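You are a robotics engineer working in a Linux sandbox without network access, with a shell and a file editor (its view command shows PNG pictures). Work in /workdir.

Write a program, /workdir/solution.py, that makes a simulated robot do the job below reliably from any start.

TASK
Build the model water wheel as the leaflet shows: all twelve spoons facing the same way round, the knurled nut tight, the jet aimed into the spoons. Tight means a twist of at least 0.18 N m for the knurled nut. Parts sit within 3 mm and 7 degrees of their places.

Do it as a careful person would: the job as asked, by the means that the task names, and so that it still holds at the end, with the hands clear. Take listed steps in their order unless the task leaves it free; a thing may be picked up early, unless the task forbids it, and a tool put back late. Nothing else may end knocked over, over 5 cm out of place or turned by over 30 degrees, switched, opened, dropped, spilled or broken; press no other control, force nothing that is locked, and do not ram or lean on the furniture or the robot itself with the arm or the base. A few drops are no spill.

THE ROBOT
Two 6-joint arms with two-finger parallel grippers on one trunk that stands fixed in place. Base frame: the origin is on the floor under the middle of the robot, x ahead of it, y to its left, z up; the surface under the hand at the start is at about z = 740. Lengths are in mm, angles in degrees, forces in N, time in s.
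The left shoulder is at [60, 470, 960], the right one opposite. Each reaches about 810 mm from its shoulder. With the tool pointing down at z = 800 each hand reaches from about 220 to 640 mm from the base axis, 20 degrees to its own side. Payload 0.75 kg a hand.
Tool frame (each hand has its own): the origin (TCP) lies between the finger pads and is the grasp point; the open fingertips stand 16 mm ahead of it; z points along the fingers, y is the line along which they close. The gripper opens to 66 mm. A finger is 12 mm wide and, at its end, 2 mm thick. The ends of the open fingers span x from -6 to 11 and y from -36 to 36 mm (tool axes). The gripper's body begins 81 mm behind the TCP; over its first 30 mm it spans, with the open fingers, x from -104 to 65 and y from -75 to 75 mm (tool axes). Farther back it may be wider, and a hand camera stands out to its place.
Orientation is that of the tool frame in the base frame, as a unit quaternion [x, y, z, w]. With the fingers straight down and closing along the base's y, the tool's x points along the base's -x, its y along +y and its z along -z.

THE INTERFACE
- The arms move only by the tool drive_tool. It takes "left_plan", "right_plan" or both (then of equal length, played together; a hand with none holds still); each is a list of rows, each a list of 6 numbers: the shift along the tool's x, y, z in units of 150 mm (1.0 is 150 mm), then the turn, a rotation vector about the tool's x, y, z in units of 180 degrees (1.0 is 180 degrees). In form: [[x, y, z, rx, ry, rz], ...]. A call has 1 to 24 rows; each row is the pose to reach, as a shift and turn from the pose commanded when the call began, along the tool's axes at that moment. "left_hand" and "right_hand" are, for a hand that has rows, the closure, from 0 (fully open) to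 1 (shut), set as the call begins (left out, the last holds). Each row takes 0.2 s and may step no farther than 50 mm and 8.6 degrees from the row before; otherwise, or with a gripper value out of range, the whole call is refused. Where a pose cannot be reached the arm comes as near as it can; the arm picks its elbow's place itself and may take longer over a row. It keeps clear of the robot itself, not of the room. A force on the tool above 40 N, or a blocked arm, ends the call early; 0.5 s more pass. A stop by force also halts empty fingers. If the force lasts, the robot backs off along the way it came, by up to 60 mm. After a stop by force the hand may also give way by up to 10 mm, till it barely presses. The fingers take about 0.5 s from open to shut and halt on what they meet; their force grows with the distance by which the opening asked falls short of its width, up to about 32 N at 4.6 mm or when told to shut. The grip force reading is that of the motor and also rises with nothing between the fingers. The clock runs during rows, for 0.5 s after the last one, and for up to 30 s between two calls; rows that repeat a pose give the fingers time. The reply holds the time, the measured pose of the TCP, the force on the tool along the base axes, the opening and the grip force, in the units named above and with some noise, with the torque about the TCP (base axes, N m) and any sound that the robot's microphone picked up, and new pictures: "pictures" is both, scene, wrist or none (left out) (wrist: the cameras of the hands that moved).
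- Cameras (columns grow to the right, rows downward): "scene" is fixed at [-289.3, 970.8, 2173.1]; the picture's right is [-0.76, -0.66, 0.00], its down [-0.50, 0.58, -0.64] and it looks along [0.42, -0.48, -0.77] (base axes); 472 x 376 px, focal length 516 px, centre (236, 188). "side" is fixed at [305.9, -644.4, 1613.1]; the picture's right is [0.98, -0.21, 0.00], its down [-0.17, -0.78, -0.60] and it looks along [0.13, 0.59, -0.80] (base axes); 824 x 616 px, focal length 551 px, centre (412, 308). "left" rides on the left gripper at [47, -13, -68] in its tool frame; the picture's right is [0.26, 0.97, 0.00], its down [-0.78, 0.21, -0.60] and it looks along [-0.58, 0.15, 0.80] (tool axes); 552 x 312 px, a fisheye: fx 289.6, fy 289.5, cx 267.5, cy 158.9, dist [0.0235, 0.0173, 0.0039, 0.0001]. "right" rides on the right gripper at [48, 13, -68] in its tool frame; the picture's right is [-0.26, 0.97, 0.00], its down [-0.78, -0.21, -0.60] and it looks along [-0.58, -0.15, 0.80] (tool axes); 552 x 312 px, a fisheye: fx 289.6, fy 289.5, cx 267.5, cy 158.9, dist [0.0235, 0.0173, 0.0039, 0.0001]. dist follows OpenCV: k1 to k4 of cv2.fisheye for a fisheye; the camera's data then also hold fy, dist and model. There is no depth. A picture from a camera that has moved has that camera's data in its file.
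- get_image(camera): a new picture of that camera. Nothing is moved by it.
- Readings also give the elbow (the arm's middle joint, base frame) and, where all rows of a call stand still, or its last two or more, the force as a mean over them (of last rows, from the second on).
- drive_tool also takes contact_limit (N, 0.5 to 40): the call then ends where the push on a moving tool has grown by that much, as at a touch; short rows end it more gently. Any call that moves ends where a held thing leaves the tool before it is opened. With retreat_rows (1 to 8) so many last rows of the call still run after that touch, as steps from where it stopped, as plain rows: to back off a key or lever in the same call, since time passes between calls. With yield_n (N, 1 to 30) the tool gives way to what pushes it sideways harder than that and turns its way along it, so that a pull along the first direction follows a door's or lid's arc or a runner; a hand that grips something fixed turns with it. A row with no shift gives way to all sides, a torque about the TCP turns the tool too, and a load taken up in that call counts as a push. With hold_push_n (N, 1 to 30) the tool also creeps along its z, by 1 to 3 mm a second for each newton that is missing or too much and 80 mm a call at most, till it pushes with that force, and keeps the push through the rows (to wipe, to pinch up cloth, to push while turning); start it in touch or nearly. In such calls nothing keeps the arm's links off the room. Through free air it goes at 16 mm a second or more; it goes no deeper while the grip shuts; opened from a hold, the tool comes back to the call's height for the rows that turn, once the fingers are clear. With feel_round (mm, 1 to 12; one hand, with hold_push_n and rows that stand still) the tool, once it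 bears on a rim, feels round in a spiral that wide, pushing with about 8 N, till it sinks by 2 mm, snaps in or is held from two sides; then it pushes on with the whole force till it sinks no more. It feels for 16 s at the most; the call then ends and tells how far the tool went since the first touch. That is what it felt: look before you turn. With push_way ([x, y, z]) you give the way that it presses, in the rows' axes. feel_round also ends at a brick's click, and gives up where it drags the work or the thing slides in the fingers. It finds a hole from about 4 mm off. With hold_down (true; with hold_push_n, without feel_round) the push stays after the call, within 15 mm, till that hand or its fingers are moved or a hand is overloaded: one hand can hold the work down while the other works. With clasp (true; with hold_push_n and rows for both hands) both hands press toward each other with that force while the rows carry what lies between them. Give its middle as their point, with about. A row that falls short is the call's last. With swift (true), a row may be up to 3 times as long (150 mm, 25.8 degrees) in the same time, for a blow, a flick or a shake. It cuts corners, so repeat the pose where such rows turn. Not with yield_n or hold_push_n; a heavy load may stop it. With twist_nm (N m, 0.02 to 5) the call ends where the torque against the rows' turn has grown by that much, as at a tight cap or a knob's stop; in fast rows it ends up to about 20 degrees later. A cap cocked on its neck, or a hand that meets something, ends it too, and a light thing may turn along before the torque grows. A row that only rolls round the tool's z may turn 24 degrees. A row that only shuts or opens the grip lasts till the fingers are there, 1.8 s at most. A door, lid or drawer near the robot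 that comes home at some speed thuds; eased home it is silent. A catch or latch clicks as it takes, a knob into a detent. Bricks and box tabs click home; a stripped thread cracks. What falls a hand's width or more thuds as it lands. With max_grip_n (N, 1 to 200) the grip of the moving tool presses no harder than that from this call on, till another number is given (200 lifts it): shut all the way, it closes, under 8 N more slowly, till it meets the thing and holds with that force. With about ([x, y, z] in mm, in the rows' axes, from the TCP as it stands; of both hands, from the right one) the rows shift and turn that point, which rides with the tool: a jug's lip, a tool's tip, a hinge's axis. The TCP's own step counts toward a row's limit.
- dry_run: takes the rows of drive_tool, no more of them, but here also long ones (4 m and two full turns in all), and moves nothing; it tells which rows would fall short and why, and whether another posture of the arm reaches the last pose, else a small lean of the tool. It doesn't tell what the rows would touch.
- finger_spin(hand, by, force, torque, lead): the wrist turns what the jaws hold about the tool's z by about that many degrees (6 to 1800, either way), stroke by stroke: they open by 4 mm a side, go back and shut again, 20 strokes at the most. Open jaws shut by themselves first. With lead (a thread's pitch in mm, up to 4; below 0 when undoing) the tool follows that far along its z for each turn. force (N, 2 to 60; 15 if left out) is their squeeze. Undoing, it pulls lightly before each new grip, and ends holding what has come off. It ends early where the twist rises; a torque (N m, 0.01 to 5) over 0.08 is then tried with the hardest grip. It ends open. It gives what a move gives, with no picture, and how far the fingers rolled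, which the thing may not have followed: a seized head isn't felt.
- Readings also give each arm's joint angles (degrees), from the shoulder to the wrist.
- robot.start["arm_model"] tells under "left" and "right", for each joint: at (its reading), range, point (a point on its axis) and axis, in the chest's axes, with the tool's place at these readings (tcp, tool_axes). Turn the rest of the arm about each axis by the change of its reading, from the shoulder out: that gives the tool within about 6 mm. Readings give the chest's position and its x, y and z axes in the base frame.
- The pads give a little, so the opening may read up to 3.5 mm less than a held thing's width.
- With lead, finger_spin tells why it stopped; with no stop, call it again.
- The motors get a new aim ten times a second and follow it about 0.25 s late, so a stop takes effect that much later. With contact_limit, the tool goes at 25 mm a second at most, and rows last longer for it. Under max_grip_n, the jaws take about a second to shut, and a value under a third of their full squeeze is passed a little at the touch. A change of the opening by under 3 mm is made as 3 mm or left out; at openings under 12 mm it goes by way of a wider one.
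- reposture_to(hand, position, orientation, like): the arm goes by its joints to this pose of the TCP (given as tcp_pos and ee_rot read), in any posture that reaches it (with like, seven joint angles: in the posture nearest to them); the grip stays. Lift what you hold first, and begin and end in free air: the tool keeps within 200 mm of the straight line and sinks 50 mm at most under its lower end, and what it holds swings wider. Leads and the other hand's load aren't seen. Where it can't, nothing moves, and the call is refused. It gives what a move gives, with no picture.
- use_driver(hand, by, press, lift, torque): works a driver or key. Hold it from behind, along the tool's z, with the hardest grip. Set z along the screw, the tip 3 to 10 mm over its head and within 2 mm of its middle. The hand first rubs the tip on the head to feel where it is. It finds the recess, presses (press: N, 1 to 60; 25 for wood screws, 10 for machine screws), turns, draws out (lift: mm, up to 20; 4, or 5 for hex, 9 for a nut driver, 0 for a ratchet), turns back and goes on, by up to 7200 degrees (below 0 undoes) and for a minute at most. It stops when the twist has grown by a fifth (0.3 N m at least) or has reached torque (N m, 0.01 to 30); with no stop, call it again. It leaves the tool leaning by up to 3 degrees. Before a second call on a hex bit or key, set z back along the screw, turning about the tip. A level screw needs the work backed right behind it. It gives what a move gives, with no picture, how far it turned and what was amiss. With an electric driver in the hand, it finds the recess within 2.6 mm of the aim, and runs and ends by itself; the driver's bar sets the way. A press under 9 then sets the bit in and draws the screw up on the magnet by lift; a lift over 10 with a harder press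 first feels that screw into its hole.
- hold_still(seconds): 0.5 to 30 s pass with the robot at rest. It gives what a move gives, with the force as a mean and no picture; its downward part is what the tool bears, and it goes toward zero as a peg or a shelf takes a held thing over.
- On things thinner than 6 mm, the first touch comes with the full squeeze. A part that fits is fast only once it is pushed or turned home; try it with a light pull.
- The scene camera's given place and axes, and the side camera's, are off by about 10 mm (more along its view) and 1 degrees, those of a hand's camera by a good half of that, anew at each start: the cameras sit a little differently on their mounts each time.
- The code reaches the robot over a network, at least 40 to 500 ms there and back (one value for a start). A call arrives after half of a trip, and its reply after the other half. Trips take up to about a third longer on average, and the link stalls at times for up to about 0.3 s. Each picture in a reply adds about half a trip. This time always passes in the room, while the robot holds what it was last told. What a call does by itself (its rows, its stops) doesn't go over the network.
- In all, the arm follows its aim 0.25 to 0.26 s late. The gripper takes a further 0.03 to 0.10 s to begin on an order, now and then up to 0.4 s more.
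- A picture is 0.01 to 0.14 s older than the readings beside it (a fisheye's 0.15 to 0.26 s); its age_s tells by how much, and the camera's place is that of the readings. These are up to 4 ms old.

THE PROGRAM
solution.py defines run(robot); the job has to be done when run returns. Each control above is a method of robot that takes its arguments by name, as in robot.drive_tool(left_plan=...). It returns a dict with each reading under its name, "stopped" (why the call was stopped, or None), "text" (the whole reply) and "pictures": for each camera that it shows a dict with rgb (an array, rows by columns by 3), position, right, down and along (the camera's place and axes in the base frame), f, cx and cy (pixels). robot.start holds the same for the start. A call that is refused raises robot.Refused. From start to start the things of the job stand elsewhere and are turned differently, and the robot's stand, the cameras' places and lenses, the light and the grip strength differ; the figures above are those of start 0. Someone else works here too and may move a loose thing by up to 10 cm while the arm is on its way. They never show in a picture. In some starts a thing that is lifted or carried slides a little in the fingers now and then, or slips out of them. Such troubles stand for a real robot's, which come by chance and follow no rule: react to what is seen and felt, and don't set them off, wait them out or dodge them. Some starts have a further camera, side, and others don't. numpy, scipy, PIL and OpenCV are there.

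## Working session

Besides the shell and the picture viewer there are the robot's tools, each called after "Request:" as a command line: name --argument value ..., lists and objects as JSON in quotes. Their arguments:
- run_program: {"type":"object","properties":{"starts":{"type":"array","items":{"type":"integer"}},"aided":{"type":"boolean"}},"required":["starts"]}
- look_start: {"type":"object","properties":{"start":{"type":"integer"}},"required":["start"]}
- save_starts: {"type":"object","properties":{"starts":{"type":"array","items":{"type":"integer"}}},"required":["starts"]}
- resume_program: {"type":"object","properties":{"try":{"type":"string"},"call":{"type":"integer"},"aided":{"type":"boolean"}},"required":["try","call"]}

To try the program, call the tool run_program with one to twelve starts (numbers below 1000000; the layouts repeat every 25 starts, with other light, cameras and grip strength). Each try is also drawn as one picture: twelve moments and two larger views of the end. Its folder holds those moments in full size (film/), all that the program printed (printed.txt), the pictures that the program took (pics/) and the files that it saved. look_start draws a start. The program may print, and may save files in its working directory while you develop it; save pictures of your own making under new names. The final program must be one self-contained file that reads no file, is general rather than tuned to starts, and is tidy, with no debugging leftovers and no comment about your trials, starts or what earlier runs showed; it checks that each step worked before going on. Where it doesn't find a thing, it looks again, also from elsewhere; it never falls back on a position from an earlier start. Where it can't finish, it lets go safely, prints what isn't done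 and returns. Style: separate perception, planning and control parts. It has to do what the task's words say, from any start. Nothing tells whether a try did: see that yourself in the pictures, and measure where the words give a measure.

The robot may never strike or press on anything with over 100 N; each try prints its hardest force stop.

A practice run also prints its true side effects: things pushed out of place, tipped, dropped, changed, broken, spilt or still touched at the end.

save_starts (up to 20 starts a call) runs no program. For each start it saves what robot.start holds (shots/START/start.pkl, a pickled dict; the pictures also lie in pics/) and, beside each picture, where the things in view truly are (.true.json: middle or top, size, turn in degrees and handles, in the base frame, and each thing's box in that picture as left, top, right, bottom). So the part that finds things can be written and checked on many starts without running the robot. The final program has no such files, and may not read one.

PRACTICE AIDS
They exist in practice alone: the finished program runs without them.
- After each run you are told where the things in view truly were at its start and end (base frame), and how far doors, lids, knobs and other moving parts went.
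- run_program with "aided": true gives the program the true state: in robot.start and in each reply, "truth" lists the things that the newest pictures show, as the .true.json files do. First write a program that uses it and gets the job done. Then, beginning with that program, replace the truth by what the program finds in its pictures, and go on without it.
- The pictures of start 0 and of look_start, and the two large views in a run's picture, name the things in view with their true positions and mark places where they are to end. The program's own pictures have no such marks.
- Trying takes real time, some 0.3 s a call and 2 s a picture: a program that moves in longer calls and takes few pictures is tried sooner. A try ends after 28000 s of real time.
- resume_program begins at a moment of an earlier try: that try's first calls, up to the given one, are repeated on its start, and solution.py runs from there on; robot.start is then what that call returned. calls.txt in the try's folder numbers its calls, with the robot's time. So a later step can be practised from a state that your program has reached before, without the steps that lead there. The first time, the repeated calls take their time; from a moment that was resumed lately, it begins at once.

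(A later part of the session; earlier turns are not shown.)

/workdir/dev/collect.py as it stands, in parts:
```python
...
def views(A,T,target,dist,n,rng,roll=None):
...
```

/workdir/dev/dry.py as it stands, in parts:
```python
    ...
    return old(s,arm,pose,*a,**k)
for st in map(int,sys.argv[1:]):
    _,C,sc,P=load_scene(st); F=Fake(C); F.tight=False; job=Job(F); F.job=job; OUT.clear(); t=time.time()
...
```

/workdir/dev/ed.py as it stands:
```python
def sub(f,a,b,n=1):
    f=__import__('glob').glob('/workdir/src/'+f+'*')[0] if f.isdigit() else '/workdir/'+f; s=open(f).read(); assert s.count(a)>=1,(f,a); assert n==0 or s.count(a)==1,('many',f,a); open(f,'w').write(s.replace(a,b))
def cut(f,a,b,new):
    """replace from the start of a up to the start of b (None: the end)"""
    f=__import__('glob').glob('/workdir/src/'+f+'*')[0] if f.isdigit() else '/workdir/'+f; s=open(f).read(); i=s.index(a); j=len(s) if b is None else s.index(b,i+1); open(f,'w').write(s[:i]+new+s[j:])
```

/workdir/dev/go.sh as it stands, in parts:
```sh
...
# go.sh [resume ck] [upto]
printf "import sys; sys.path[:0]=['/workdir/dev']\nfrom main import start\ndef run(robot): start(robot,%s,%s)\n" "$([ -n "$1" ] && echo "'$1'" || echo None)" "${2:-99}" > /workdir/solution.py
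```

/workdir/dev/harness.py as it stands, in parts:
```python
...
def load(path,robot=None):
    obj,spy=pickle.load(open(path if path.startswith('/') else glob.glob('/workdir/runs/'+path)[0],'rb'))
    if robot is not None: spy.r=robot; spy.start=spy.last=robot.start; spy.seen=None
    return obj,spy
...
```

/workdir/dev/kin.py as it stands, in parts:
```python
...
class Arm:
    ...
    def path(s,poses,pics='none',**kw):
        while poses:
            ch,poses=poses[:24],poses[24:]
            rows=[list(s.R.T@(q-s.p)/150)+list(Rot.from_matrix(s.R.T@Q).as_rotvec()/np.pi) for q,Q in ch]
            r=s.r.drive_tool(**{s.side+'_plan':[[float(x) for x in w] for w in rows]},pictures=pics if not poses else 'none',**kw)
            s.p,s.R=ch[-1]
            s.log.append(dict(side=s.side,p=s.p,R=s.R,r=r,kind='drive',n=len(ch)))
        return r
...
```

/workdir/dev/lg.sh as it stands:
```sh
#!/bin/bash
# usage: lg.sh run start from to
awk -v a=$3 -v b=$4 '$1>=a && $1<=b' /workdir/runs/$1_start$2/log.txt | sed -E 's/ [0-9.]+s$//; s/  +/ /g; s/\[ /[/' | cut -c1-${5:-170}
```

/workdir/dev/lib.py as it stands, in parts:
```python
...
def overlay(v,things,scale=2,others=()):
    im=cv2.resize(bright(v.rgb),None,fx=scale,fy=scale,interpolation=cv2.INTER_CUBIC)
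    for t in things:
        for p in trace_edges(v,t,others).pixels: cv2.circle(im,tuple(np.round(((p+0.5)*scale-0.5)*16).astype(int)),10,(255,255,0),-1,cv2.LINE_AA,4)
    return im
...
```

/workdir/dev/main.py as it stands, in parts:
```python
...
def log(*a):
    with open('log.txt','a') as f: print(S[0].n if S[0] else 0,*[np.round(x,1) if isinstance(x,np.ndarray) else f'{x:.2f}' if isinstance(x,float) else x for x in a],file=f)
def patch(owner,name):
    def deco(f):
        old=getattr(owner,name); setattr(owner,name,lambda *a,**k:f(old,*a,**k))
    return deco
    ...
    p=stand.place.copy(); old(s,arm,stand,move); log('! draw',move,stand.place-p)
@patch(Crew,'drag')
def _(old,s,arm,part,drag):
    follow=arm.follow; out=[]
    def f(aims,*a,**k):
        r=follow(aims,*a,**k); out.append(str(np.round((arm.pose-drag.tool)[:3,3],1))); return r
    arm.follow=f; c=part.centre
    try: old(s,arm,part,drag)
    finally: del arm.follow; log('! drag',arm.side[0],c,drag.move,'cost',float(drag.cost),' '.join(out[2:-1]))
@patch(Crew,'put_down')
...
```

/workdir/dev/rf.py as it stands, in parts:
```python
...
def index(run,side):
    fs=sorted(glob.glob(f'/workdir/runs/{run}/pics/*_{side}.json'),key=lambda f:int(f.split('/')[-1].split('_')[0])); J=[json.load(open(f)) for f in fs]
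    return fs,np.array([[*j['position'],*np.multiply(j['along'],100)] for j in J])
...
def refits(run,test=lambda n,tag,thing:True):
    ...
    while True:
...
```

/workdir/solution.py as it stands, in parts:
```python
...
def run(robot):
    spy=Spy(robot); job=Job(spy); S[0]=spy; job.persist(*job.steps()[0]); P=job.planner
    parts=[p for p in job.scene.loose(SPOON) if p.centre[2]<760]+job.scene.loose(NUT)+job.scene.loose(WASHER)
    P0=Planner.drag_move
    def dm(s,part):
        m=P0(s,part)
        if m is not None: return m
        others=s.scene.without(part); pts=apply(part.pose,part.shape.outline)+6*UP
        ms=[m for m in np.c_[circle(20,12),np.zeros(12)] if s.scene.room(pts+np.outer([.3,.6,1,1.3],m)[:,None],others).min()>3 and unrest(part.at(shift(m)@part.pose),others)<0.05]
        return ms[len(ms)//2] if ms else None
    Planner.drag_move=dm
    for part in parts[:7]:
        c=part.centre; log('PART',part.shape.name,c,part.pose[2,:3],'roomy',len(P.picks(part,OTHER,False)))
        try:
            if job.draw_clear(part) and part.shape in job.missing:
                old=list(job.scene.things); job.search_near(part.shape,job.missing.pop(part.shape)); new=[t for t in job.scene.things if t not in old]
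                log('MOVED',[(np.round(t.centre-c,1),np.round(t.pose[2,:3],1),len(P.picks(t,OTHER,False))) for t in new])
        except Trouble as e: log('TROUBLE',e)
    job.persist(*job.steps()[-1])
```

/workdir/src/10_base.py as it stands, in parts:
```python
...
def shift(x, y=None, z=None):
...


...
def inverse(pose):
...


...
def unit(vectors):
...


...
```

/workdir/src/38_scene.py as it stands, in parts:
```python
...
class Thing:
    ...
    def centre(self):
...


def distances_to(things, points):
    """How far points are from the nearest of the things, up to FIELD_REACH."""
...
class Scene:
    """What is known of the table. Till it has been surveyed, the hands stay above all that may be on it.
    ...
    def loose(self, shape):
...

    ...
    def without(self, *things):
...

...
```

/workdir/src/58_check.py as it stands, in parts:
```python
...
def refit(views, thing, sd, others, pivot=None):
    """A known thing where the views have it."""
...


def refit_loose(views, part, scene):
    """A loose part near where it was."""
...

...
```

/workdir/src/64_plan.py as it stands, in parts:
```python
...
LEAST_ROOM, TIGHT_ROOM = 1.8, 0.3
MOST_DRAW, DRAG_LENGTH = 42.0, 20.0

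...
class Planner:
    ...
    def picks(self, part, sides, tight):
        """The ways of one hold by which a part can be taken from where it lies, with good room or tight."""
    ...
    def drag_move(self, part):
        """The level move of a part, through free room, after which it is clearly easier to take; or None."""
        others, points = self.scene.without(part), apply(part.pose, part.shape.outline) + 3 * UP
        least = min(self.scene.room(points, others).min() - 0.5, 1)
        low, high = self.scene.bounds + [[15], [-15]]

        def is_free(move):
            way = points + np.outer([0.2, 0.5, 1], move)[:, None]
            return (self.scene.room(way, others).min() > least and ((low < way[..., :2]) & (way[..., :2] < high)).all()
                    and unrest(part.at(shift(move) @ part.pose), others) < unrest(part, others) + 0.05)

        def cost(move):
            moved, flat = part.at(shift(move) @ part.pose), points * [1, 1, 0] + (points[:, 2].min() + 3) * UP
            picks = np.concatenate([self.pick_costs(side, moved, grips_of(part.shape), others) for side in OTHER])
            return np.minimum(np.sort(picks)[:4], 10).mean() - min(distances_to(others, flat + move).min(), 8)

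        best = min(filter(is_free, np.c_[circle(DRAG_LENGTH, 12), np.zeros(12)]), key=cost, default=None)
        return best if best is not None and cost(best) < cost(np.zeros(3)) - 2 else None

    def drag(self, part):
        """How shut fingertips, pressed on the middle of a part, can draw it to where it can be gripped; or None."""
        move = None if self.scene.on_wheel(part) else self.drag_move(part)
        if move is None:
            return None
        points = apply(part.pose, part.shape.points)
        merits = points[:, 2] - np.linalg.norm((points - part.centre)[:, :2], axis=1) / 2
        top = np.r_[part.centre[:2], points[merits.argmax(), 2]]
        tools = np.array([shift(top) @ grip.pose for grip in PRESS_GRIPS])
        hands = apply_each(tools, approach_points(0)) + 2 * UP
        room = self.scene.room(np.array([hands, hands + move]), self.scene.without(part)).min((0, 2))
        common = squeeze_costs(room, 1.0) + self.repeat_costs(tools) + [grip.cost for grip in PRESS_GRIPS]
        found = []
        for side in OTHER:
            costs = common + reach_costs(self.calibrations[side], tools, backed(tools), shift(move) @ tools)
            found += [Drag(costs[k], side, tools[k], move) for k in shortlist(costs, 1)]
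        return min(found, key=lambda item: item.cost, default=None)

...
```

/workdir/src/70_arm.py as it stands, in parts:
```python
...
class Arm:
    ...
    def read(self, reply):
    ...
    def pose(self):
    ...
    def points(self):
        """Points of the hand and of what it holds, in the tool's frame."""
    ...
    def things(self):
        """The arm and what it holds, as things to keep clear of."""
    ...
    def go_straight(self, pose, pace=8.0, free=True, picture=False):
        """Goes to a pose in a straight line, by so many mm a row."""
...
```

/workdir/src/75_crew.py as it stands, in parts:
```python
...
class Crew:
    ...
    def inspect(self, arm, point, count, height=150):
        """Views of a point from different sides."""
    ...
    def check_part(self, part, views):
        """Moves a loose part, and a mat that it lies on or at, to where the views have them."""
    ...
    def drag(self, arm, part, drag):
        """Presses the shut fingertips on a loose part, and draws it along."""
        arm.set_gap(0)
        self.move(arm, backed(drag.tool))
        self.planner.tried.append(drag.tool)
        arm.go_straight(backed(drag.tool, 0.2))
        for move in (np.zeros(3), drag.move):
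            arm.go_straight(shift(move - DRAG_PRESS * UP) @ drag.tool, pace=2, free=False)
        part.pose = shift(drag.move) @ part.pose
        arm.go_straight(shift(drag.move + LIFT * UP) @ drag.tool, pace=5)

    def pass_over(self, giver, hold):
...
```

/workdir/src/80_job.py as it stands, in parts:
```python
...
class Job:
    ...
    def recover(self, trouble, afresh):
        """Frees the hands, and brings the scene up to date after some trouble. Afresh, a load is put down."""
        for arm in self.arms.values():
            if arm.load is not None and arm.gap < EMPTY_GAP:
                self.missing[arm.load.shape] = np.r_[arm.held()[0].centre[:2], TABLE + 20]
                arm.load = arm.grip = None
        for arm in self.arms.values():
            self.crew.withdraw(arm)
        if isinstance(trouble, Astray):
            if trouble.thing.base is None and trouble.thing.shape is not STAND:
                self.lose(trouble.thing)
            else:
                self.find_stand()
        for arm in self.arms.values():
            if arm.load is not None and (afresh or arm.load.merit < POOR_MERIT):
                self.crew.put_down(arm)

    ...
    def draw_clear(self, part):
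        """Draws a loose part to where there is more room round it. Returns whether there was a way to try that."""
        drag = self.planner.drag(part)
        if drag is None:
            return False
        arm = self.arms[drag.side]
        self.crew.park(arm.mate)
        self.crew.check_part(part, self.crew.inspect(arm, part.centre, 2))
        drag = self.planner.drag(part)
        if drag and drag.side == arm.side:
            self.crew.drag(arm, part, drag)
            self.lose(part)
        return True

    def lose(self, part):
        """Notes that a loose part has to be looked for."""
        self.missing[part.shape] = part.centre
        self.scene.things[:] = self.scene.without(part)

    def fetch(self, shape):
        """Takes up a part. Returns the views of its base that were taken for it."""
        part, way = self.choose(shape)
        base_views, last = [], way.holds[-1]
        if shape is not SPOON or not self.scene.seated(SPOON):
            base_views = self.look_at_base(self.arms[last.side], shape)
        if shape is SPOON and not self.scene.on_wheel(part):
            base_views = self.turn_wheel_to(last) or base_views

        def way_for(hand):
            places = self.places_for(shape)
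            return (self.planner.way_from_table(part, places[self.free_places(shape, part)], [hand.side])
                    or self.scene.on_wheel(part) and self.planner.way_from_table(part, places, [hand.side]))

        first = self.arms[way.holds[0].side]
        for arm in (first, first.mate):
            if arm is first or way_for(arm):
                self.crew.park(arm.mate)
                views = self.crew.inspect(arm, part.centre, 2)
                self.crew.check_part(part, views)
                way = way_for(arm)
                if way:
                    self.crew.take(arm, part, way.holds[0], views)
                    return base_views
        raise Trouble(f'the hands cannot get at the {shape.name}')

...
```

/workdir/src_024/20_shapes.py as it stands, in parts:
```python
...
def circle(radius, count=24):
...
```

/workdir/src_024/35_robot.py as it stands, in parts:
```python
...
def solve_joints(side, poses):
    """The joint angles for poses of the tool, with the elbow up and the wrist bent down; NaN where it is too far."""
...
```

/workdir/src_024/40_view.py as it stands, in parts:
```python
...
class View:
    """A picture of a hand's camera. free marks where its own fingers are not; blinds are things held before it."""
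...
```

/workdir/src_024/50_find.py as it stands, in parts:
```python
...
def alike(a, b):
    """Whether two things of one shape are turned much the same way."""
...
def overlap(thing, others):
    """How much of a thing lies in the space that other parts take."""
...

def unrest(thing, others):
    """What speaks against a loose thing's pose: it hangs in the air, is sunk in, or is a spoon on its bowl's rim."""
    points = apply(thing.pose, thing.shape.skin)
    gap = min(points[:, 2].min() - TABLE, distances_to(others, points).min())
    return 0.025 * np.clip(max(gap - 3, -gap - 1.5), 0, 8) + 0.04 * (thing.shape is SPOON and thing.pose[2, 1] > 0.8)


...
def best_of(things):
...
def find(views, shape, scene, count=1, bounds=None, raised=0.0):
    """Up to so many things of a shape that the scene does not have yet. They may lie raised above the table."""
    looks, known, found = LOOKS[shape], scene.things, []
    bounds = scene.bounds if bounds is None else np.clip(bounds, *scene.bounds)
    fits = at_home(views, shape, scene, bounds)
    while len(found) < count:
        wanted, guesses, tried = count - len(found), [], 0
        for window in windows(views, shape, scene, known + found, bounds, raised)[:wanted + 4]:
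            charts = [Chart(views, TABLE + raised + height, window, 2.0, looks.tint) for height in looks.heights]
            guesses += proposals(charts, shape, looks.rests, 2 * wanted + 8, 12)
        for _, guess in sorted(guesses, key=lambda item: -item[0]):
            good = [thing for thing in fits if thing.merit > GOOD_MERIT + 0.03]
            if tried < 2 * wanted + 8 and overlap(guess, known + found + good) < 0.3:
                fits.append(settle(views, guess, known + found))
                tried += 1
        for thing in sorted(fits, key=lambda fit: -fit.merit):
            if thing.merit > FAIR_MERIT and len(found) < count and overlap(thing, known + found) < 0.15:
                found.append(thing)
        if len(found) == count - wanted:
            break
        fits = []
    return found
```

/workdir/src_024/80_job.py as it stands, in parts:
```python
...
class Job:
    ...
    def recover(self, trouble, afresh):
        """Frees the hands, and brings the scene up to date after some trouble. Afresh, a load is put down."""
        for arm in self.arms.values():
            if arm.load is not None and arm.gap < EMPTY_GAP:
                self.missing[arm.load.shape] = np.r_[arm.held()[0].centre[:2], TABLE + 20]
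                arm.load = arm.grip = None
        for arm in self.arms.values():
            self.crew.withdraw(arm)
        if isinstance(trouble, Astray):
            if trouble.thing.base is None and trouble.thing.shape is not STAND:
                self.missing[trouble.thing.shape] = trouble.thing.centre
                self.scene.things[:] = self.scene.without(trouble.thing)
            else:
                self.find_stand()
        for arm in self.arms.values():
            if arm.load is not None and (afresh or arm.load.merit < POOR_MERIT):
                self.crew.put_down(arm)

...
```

```bash
cd /workdir; cat v/dry.out; for s in 44 42; do grep -E "PART|MOVED|drag|TROUBLE|mat " runs/027_start$s/log.txt | sed -E 's/ +/ /g; s/array//g' | cut -c1-190; done
```

```text
0 52s calls 873 rows 8543 pics 312 turns 3 ! drag l [471.5 162.1 744.2] [20.  0.  0.] cost 0.4 [-0.  0. -5.] [20.  0. -5.]; ! fit spoon 12: no spoon is to be seen; !FAILED fit spoon 12
1 47s calls 948 rows 9957 pics 413 turns 3 ! drag l [546.  222.6 757.4] [-20.   0.   0.] cost 0.4 [-0.  0. -5.] [-20.   0.  -5.]; ! drag l [397.5 399.2 749. ] [-10.   17.3   0. ] cost 0.2 [-0.  0. -5.] [-10.   17.3  -5. ]; ! fit spoon 11: no spoon is to be seen; !FAILED fit spoon 11; ! fit spoon 12: no spoon is to be seen; !FAILED fit spoon 12
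2 18s calls 773 rows 7849 pics 291 turns 3 ! drag l [502.4 396.1 750. ] [-10.   17.3   0. ] cost 0.2 [-0. -0. -5.] [-10.   17.3  -5. ]; ! fit spoon 12: no spoon is to be seen; !FAILED fit spoon 12
3 26s calls 778 rows 7863 pics 290 turns 2 ! drag l [389.7 402.3 744.6] [10.  17.3  0. ] cost 0.2 [-0. -0. -5.] [10.  17.3 -5. ]; ! fit spoon 12: no spoon is to be seen; !FAILED fit spoon 12
4 37s calls 718 rows 6780 pics 198 turns 3 
5 35s calls 820 rows 8154 pics 303 turns 3 ! drag l [287.5 260.7 749.8] [-10.  -17.3   0. ] cost 0.1 [-0.  0. -5.] [-10.  -17.3  -5. ]; ! fit spoon 12: no spoon is to be seen; !FAILED fit spoon 12
6 47s calls 691 rows 6533 pics 197 turns 4 !TILT cover 28
7 23s calls 767 rows 7887 pics 291 turns 3 ! drag l [377.1 393.3 745. ] [10.  17.3  0. ] cost 0.2 [-0.  0. -5.] [10.  17.3 -5. ]; ! fit spoon 12: no spoon is to be seen; !FAILED fit spoon 12
8 24s calls 762 rows 7888 pics 289 turns 4 ! drag l [246.3 207.4 745.6] [-10.   17.3   0. ] cost 0.3 [-0.  0. -5.] [-10.   17.3  -5. ]; ! fit spoon 12: no spoon is to be seen; !FAILED fit spoon 12
9 40s calls 775 rows 7698 pics 293 turns 2 ! drag l [514.2 398.4 748.2] [ 0. 20.  0.] cost 0.2 [-0. -0. -5.] [-0. 20. -5.]; ! fit spoon 12: no spoon is to be seen; !FAILED fit spoon 12
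11 27s calls 782 rows 7890 pics 294 turns 2 ! drag l [344.5 199.  748.9] [-17.3 -10.    0. ] cost 0.1 [-0.  0. -5.] [-17.3 -10.   -5. ]; ! fit spoon 12: no spoon is to be seen; !FAILED fit spoon 12
12 28s calls 700 rows 6544 pics 195 turns 3 
13 33s calls 726 rows 6841 pics 200 turns 4 
14 26s calls 806 rows 7929 pics 300 turns 3 ! drag l [287.1 311.7 745.1] [-10.  -17.3   0. ] cost 0.2 [-0.  0. -5.] [-10.  -17.3  -5. ]; ! fit spoon 12: no spoon is to be seen; !FAILED fit spoon 12
15 50s calls 708 rows 6578 pics 199 turns 4 
16 44s calls 780 rows 7314 pics 212 turns 4 ! draw [-39.5  14.4   0. ] [-39.1  14.2   0. ]
17 22s calls 870 rows 9112 pics 399 turns 2 ! drag l [464.3 455.9 745.9] [17.3 10.   0. ] cost 0.1 [-0. -0. -5.] [17.3 10.  -5. ]; ! drag l [301.  190.1 746.9] [-10.  -17.3   0. ] cost 0.4 [-0.  0. -5.] [-10.  -17.3  -5. ]; ! fit spoon 11: no spoon is to be seen; !FAILED fit spoon 11; ! fit spoon 12: no spoon is to be seen; !FAILED fit spoon 12
42 PART spoon [560.6 439.9 746. ] [ 0. -1. -0.1] roomy 57
53 ! drag l [560. 439.6 746.3] [-10. 17.3 0. ] cost 0.33 [ 2. -0.2 -1.1] [-9.5 16.5 -1.1]
58 MOVED [(([-5.2, 11.4, -1.4]), ([-0. , -1. , -0.1]), 50)]
58 PART spoon [346.6 302.8 745.6] [-0. -1. 0.] roomy 0
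66 ! drag l [345.1 303.3 744.7] [-10. -17.3 0. ] cost 0.18 [-0.5 -1.5 1.9] [ -3.2 -14.1 1.8]
70 MOVED [(([ -3.1, -12.9, -1.6]), ([ 0., -1., -0.]), 0)]
70 PART spoon [468.6 421.2 745.4] [ 0. -1. -0.1] roomy 72
79 ! drag l [468.8 421.3 746.2] [ 0. 20. 0.] cost 0.13 [ 0.7 0. -0.9] [ 3.2 14.7 -0.6]
84 MOVED [(([ 3.9, 15.2, 0. ]), ([-0., -1., -0.]), 143)]
84 PART spoon [475.2 205.8 755.8] [-0. -1. 0.] roomy 155
92 ! drag l [474.6 204.6 756.1] [-10. -17.3 0. ] cost 0.28 [ 1.4 -1.1 0.2] [ -6. -16. 0.2]
97 MOVED [(([ -4.2, -17.1, 0. ]), ([-0. , -1. , -0.1]), 97)]
97 PART spoon [483. 272.4 756.1] [ 0. -1. -0.] roomy 49
106 ! drag l [482.1 272.7 756.3] [-10. -17.3 0. ] cost 0.19 [-0.1 -0.2 -0.7] [ -4.8 -12.2 -1.2]
110 MOVED [(([ -5.7, -14.2, -0.8]), ([ 0. , -1. , -0.1]), 40)]
110 PART spoon [619.7 393.2 752.5] [-0.2 -1. -0.1] roomy 121
118 ! drag l [620. 392.6 751.8] [ 0. 20. 0.] cost 0.52 [ 1.6 1.4 -0. ] [ 0.8 16.4 -2.7]
122 MOVED [(([ 6.4, 12.5, -3.3]), ([-0.2, -1. , -0. ]), 75)]
122 PART spoon [350.4 199.6 749.6] [ 0.1 -0.6 0.8] roomy 0
131 ! drag l [349.1 200.3 748.6] [-20. 0. 0.] cost 0.13 [-2.4 -1.4 -3.1] [-19.8 -0.7 -4.4]
135 MOVED [(([120.4, 56.7, 14.6]), ([ 0. , 1. , -0.3]), 132)]
43 PART spoon [596.3 440.9 752.3] [ 0. -1. -0.1] roomy 27
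51 ! drag l [595.9 441. 752.2] [17.3 10. 0. ] cost 0.44 [ 2.2 -0.6 0. ] [17.3 10.2 -5.1]
55 MOVED [(([11.2, 4.8, -1.8]), ([ 0. , -0.5, -0.8]), 0)]
55 PART spoon [381.2 332. 756.7] [-0.1 -1. -0. ] roomy 62
63 ! drag l [382.1 329.7 757.5] [20. 0. 0.] cost 0.15 [ 0.7 0. -0. ] [20.5 -0.7 -2. ]
67 MOVED [(([17.3, 0.1, -0.1]), ([-0. , -1. , -0.1]), 105)]
67 PART spoon [314.3 361.8 755.1] [-0. -1. 0.] roomy 49
75 ! drag l [314.5 361.7 754.7] [-20. 0. 0.] cost 0.15 [3.5 0.3 0.4] [-15.8 -2.2 0.2]
80 MOVED [(([-23.1, -7.8, -9.8]), ([-0., -1., -0.]), 0)]
80 PART spoon [299.7 188.7 748.6] [ 0. -0.8 0.6] roomy 0
90 ! drag l [299.9 187.9 748.4] [-17.3 10. 0. ] cost 0.19 [ 0.1 0.1 -2.6] [-16.8 10.2 -5.3]
94 MOVED [(([-1.4, -0.5, -0. ]), ([ 0. , -0.8, 0.6]), 0)]
94 PART spoon [375.8 422.1 756.5] [ 0. -0.9 0.4] roomy 2
102 ! drag l [376.5 421.6 756.5] [ 0. 20. 0.] cost 0.14 [ 1.8 0.8 -1.8] [ 0. 20.2 -4.7]
107 MOVED [(([ 0. , -0.8, 0.4]), ([-0. , -0.9, 0.4]), 14)]
107 PART spoon [288.2 439.4 744.9] [ 0. 1. -0.1] roomy 68
115 ! drag l [288.4 438.8 744.3] [-10. 17.3 0. ] cost 0.21 [2.9 0.4 0.2] [-3.3 14.1 0.1]
120 MOVED [(([-5.8, 12.8, -0.4]), ([-0. , 1. , -0.1]), 48)]
120 PART spoon [463.5 454.9 746.1] [ 0. -1. 0.1] roomy 0
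129 ! drag l [464.3 453.9 745.5] [10. 17.3 0. ] cost 0.14 [ 2.9 -0.2 -0.5] [11.7 15.3 -0.4]
133 MOVED [(([12.3, 14.2, -0.8]), ([-0., -1., -0.]), 54)]
```

```bash
cd /workdir/dev; export OMP_NUM_THREADS=1 OPENBLAS_NUM_THREADS=1; cat > t50.py <<'EOF'
import os; os.chdir('/tmp')
from rf import *
import main; main.log=lambda *a:None
run='027_start44'
rec=list(refits(run,lambda n,t,th:t=='loose'))[-1]; n,tag,views,thing,sd,others,pivot,fd=rec; C=views[0].calibration
fs,_=index(run,'left'); V=[]
for f in fs[-3:]:
    j=json.load(open(f)); c=shift(j['position']); c[:3,:3]=Rotation.from_matrix(np.c_[j['right'],j['down'],j['along']]).as_matrix()
    j['rgb']=cv2.imread(f[:-4]+'png')[...,::-1]; V.append(View(j,C,solve_joints('left',c@inverse(C.mount)),66.0))
sc=Scene(); sc.things=others; sc.floor=TABLE; sc.middle=np.array([507.,-40]); sc.leaflet=shift(700,-40,TABLE)
old=lib.settle
def st(v,g,o):
    r=old(v,g,o); print(np.round(g.centre),np.round(g.pose[2,:3],1),'->',np.round(r.centre),np.round(r.pose[2,:3],1),round(r.merit,2),round(overlap(r,o),2)); return r
lib.settle=st
F=find(V,SPOON,sc,1,fd.centre[:2]+[-20,0]+np.array([[-140],[140]])); print([(f.centre,f.merit) for f in F], fd.merit, refit_loose(V,fd,sc).merit)
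cv2.imwrite('/workdir/v/a.png',np.vstack([overlay(v,[fd]+F,1.6,[]) for v in V]))
EOF
python3 t50.py
```

```text
[353. 199. 753.] [ 0.  0. -1.] -> [351. 199. 749.] [ 0.  -0.6  0.8] 0.93 0.0
[355. 213. 753.] [ 0.  0. -1.] -> [355. 214. 759.] [ 0.2  0.3 -0.9] 0.54 0.0
[355. 257. 753.] [ 0.  0. -1.] -> [357. 257. 760.] [0.2 0.1 1. ] 0.41 0.0
[355. 235. 753.] [ 0.  0. -1.] -> [355. 236. 747.] [-0.1 -0.3  1. ] 0.38 0.02
[351. 267. 753.] [0. 0. 1.] -> [347. 275. 753.] [ 0.3 -0.9  0.2] 0.55 0.14
[353. 247. 747.] [0. 0. 1.] -> [352. 246. 748.] [ 0.1  1.  -0. ] 0.44 0.04
[357. 163. 753.] [0. 0. 1.] -> [356. 159. 745.] [ 0.4 -0.1 -0.9] 0.39 0.0
[353. 303. 747.] [0. 0. 1.] -> [352. 295. 742.] [0.2 0.3 0.9] 0.48 0.14
[351. 311. 747.] [ 0.  0. -1.] -> [353. 310. 741.] [ 0.1  0.3 -1. ] 0.36 0.18
[353. 285. 747.] [ 0.  0. -1.] -> [343. 290. 744.] [ 0.  -1.   0.1] 0.86 0.98
[(array([351.07, 199.03, 749.37]), np.float64(0.9346368846075144))] 1.033141411789139 1.0222046327510026
```

View /workdir/v/a.png

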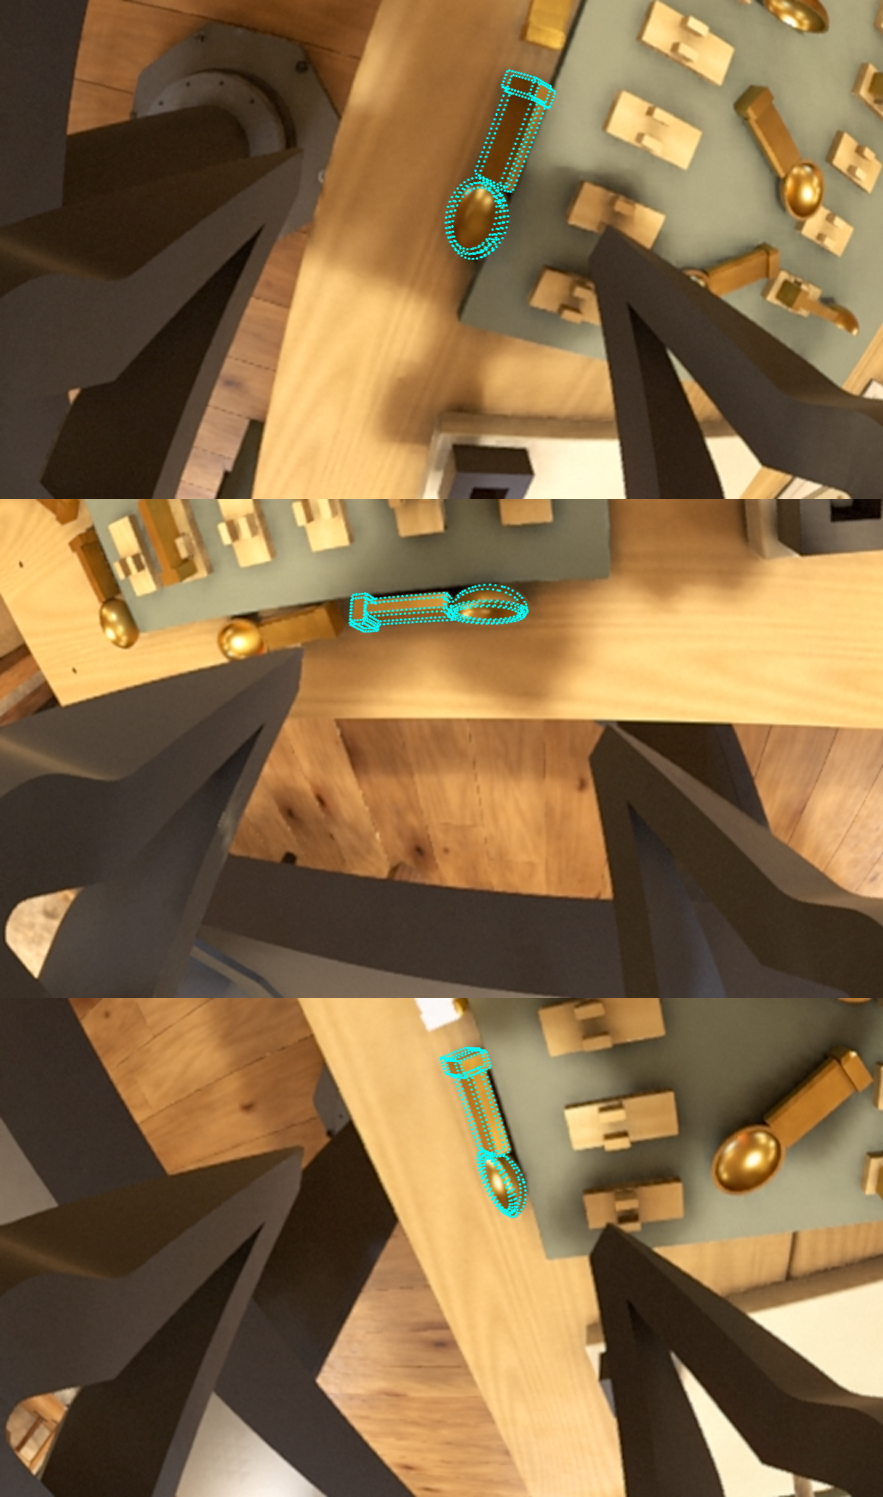

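```bash
cd /workdir; dev/lg.sh 027 44 106 140 150; cd dev;  export OMP_NUM_THREADS=1 OPENBLAS_NUM_THREADS=1; sed -i 's/^F=find.*/for d in ([-20,0],[-20,5],[0,0],[0,40]):\n    lib.settle=old; F=find(V,SPOON,sc,1,fd.centre[:2]+d+np.array([[-140],[140]])); print([(f.centre,f.merit) for f in F])/' t50.py; sed -i 's/sc.middle=np.array(\[507.,-40\])/sc.middle=np.array([507.62,-39.94])/' t50.py; python3 t50.py; cat ../v/dry.out | tail -8 | cut -c1-150
```

```text
106 ! drag l [482.1 272.7 756.3] [-10. -17.3 0. ] cost 0.19 [-0.1 -0.2 -0.7] [-4.8 -12.2 -1.2]
110 find spoon 0.85 [477.2 258.2 755.4]
110 MOVED [(array([-5.7, -14.2, -0.8]), array([ 0. , -1. , -0.1]), 40)]
110 PART spoon [619.7 393.2 752.5] [-0.2 -1. -0.1] roomy 121
112 loose spoon l 2 m 0.92 [0.3 -0.5 -0.7 1.6 0.2 0.2] 
118 ! drag l [620. 392.6 751.8] [0. 20. 0.] cost 0.52 [ 1.6 1.4 -0. ] [ 0.8 16.4 -2.7]
122 find spoon 0.88 [626.1 405.7 749.2]
122 MOVED [(array([6.4, 12.5, -3.3]), array([-0.2, -1. , -0. ]), 75)]
122 PART spoon [350.4 199.6 749.6] [0.1 -0.6 0.8] roomy 0
124 loose spoon l 2 m 1.03 [-1.2 0.7 -1. -1.5 1.3 1.1] 
131 ! drag l [349.1 200.3 748.6] [-20. 0. 0.] cost 0.13 [-2.4 -1.4 -3.1] [-19.8 -0.7 -4.4]
135 find spoon 0.88 [470.8 256.3 764.2]
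135 MOVED [(array([120.4, 56.7, 14.6]), array([0. , 1. , -0.3]), 132)]
[(array([351.05, 199.03, 749.32]), np.float64(0.9344621189320705))]
[(array([346.83, 281.87, 753.21]), np.float64(0.9234675165728428))]
[(array([351.05, 199.03, 749.32]), np.float64(0.9344621189320705))]
[(array([351.05, 199.03, 749.32]), np.float64(0.9344621189320705))]
11 27s calls 782 rows 7890 pics 294 turns 2 ! drag l [344.5 199.  748.9] [-17.3 -10.    0. ] cost 0.1 [-0.  0. -5.] [-17.3 -10.   -5. ]; ! fit spoon 1
12 28s calls 700 rows 6544 pics 195 turns 3 
13 33s calls 726 rows 6841 pics 200 turns 4 
14 26s calls 806 rows 7929 pics 300 turns 3 ! drag l [287.1 311.7 745.1] [-10.  -17.3   0. ] cost 0.2 [-0.  0. -5.] [-10.  -17.3  -5. ]; ! fit spoon 1
15 50s calls 708 rows 6578 pics 199 turns 4 
16 44s calls 780 rows 7314 pics 212 turns 4 ! draw [-39.5  14.4   0. ] [-39.1  14.2   0. ]
17 22s calls 870 rows 9112 pics 399 turns 2 ! drag l [464.3 455.9 745.9] [17.3 10.   0. ] cost 0.1 [-0. -0. -5.] [17.3 10.  -5. ]; ! drag l [301.  190
18 30s calls 800 rows 8018 pics 298 turns 4 ! drag l [336.6 303.8 744.6] [-10.  -17.3   0. ] cost 0.2 [-0.  0. -5.] [-10.  -17.3  -5. ]; ! fit spoon 1
```

```bash
cd /workdir/dev; pkill -f dry.py; export OMP_NUM_THREADS=1 OPENBLAS_NUM_THREADS=1; cat > /tmp/e4.py <<'EOF'
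import sys; sys.path[:0]=['/workdir/dev']
from ed import *
sub('50','''def unrest(thing, others):''','''def is_new(thing, others):
    """Whether a thing has its own space, and is not one of the others seen at a wrong depth."""
    near = [other for other in others if other.shape is thing.shape and np.linalg.norm(other.centre - thing.centre) < 18]
    return overlap(thing, others) < 0.15 and not any(alike(thing, other) for other in near)


def unrest(thing, others):''')
sub('50',"len(found) < count and overlap(thing, known + found) < 0.15:","len(found) < count and is_new(thing, known + found):")
sub('64',"DRAG_LENGTH = 42.0, 20.0","DRAG_LENGTH = 42.0, 25.0")
sub('64',"""            moved, flat = part.at(shift(move) @ part.pose), points * [1, 1, 0] + (points[:, 2].min() + 3) * UP
""","""            moved, flat = part.at(shift(0.6 * move) @ part.pose), points * [1, 1, 0] + (points[:, 2].min() + 3) * UP
""")
sub('64',"distances_to(others, flat + move)","distances_to(others, flat + 0.6 * move)")
sub('64','''after which it is clearly easier to take; or None."""
        others''','''after most of which it is clearly easier to take; or None."""
        others''')
sub('64',"np.outer([0.2, 0.5, 1], move)","np.outer([0.15, 0.4, 0.65, 0.9], move)")
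cut('64',"        merits = points[:, 2] -","        hands = apply_each","""        weights = np.exp((points - part.centre)[:, 2] - np.linalg.norm((points - part.centre)[:, :2], axis=1) / 2)
        ridge = np.r_[np.average(points[:, :2], 0, weights), points[weights.argmax(), 2]]
        tools = np.array([shift(ridge - 1.5 * unit(move)) @ grip.pose for grip in PRESS_GRIPS])
""")
sub('64',"+ [grip.cost for grip in PRESS_GRIPS]\n","+ [grip.cost for grip in PRESS_GRIPS]\n        common += 3 * abs(tools[:, :3, 0] @ part.pose[:3, 0]) * (part.shape is SPOON)\n")
sub('75',"""        part.pose = shift(drag.move) @ part.pose
        arm.go_straight(shift(drag.move + LIFT * UP) @ drag.tool, pace=5)
""","""        arm.go_straight(shift(LIFT * UP) @ arm.pose, pace=5)
        views, others = self.inspect(arm, part.centre + drag.move / 2, 2), self.scene.without(part)
        part.pose = best_of([refit(views, part.at(shift(share * drag.move) @ part.pose), LOOSE_SD, others)
                             for share in (0, 0.3, 0.6, 0.9)]).pose
        self.check_part(part, views)
""")
sub('80',"""            self.crew.drag(arm, part, drag)
            self.lose(part)
""","""            self.crew.drag(arm, part, drag)
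""")
cut('80',"    def lose(self, part):","    def fetch(self","")
sub('80','''                self.lose(trouble.thing)
''','''                self.missing[trouble.thing.shape] = trouble.thing.centre
                self.scene.things[:] = self.scene.without(trouble.thing)
''')
sub('dev/main.py',"' '.join(out[2:-1]))","' '.join(out[2:4]),'->',part.centre-c)")
sub('dev/dry.py',"for st in map","""@patch(Crew,'drag')
def _(old,s,arm,part,drag): p=part.pose; old(s,arm,part,drag); part.pose=shift(0.7*drag.move)@p
for st in map""")
EOF
python3 /tmp/e4.py; python3 t50.py; python3 - <<'EOF'
import json,glob,numpy as np,itertools
for st in range(25):
    T={}
    for f in glob.glob(f'/workdir/shots/{st}/pics/*.true.json')+glob.glob(f'/workdir/shots/{st}/*.true.json'):
        j=json.load(open(f)); L=j if isinstance(j,list) else j.get('things')
        for t in L:
            if 'spoon' in str(t.get('name')): T[tuple(t['middle'])]=t
    P=np.array(list(T)); D=[np.linalg.norm(a-b) for a,b in itertools.combinations(P,2)]; print(st,len(P),round(min(D)),end='; ')
EOF
cd ..; python3 - <<'EOF'
s=open('/workdir/solution.py').read()
i=s.index("            if job.draw_clear(part)"); j=s.index("        except Trouble")
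s=s[:i]+"            job.draw_clear(part); log('MOVED',part.pose[2,:3],len(P.picks(part,OTHER,False)))\n"+s[j:]
s=s.replace("parts=[p for p in job.scene.loose(SPOON) if p.centre[2]<760]+job.scene.loose(NUT)+job.scene.loose(WASHER)","parts=[p for p in job.scene.loose(SPOON) if len(P.picks(p,OTHER,False))<10]; parts=job.scene.loose(NUT)+job.scene.loose(WASHER)+parts+parts").replace("parts[:7]","parts[:8]").replace("circle(20,12)","circle(25,12)")
open('/workdir/solution.py','w').write(s)
EOF
(cd dev; python3 dry.py 0 1 2 3 5 7 8 9 11 14 17 18 19 20 21 22 23 > ../v/dry.out 2>&1 &)
```

```text
[(array([351.05, 199.03, 749.32]), np.float64(0.9344621189320705))]
[(array([353.53, 199.18, 748.46]), np.float64(0.7108192195611436))]
[(array([351.05, 199.03, 749.32]), np.float64(0.9344621189320705))]
[(array([351.05, 199.03, 749.32]), np.float64(0.9344621189320705))]Traceback (most recent call last):
  File "<stdin>", line 7, in <module>
KeyError: 'middle'
```

Request:
run_program --starts '[44,42]' --aided true

```text
start 44: the program ran to its end; ended at 426 s after 115 calls; force stops 0; side effects: none; picture: runs/028_start44/film.png
truly, at the start (base frame, mm): wheel stand middle [506.0, -36.0, 793.0], turned -81.0 degrees; brass spoon middle [558.0, 440.0, 746.0], turned -6.0 degrees; brass spoon middle [422.0, 320.0, 764.0], turned 0.0 degrees; brass spoon middle [480.0, 273.0, 756.0], turned -24.0 degrees; brass spoon middle [347.0, 200.0, 750.0], turned -90.0 degrees; brass spoon middle [466.0, 422.0, 746.0], turned 42.0 degrees; brass spoon middle [388.0, 400.0, 752.0], turned -170.0 degrees; brass spoon middle [472.0, 206.0, 756.0], turned -143.0 degrees; brass spoon middle [552.0, 320.0, 764.0], turned 0.0 degrees; brass spoon middle [617.0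, 394.0, 752.0], turned 85.0 degrees; brass spoon middle [343.0, 304.0, 746.0], turned 95.0 degrees; brass spoon middle [552.0, 200.0, 764.0], turned 0.0 degrees; brass spoon middle [552.0, 160.0, 764.0], turned 0.0 degrees; thrust washer middle [341.0, -490.0, 744.0], turned -3.0 degrees; wooden hub middle [570.0, -295.0, 784.0], turned -90.0 degrees; cover plate middle [417.0, -278.0, 758.0], turned -90.0 degrees
truly, at the end (base frame, mm): wheel stand middle [506.0, -36.0, 793.0], turned -81.0 degrees; brass spoon middle [558.0, 440.0, 746.0], turned -6.0 degrees; brass spoon middle [422.0, 320.0, 764.0], turned 0.0 degrees; brass spoon middle [480.0, 273.0, 756.0], turned -24.0 degrees; brass spoon middle [326.0, 209.0, 746.0], turned -97.0 degrees; brass spoon middle [466.0, 422.0, 746.0], turned 42.0 degrees; brass spoon middle [388.0, 400.0, 752.0], turned -170.0 degrees; brass spoon middle [472.0, 206.0, 756.0], turned -143.0 degrees; brass spoon middle [552.0, 320.0, 764.0], turned 0.0 degrees; brass spoon middle [617.0, 394.0, 752.0], turned 85.0 degrees; brass spoon middle [303.0, 291.0, 746.0], turned 97.0 degrees; brass spoon middle [552.0, 200.0, 764.0], turned 0.0 degrees; brass spoon middle [552.0, 160.0, 764.0], turned 0.0 degrees; thrust washer middle [353.0, -509.0, 744.0], turned 3.0 degrees; wooden hub middle [570.0, -295.0, 784.0], turned -90.0 degrees; cover plate middle [417.0, -278.0, 758.0], turned -90.0 degrees

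start 42: the program ran to its end; ended at 411 s after 114 calls; force stops 0; side effects: none; picture: runs/028_start42/film.png
truly, at the start (base frame, mm): wheel stand middle [465.0, 10.0, 793.0], turned -90.0 degrees; brass spoon middle [289.0, 438.0, 745.0], turned -86.0 degrees; brass spoon middle [315.0, 361.0, 756.0], turned 96.0 degrees; brass spoon middle [376.0, 420.0, 758.0], turned 142.0 degrees; brass spoon middle [382.0, 330.0, 759.0], turned 49.0 degrees; brass spoon middle [372.0, 250.0, 764.0], turned 0.0 degrees; brass spoon middle [299.0, 188.0, 749.0], turned -80.0 degrees; brass spoon middle [465.0, 453.0, 746.0], turned 2.0 degrees; brass spoon middle [597.0, 438.0, 753.0], turned -19.0 degrees; brass spoon middle [502.0, 330.0, 764.0], turned 0.0 degrees; brass spoon middle [502.0, 290.0, 764.0], turned 0.0 degrees; brass spoon middle [403.0, 213.0, 761.0], turned 167.0 degrees; brass spoon middle [502.0, 210.0, 764.0], turned 0.0 degrees; thrust washer middle [322.0, -374.0, 754.0], turned -144.0 degrees; wooden hub middle [509.0, -231.0, 784.0], turned -92.0 degrees; cover plate middle [357.0, -209.0, 758.0], turned -92.0 degrees
truly, at the end (base frame, mm): wheel stand middle [465.0, 10.0, 793.0], turned -90.0 degrees; brass spoon middle [289.0, 438.0, 745.0], turned -86.0 degrees; brass spoon middle [315.0, 361.0, 756.0], turned 96.0 degrees; brass spoon middle [374.0, 447.0, 751.0], turned 123.0 degrees; brass spoon middle [382.0, 330.0, 759.0], turned 49.0 degrees; brass spoon middle [372.0, 250.0, 764.0], turned 0.0 degrees; brass spoon middle [286.0, 191.0, 746.0], turned -81.0 degrees; brass spoon middle [478.0, 471.0, 746.0], turned 2.0 degrees; brass spoon middle [598.0, 438.0, 753.0], turned -19.0 degrees; brass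 spoon middle [502.0, 330.0, 764.0], turned 0.0 degrees; brass spoon middle [502.0, 290.0, 764.0], turned 0.0 degrees; brass spoon middle [403.0, 213.0, 761.0], turned 167.0 degrees; brass spoon middle [502.0, 210.0, 764.0], turned 0.0 degrees; thrust washer middle [310.0, -374.0, 754.0], turned -143.0 degrees; wooden hub middle [509.0, -231.0, 784.0], turned -92.0 degrees; cover plate middle [357.0, -209.0, 758.0], turned -92.0 degrees
```

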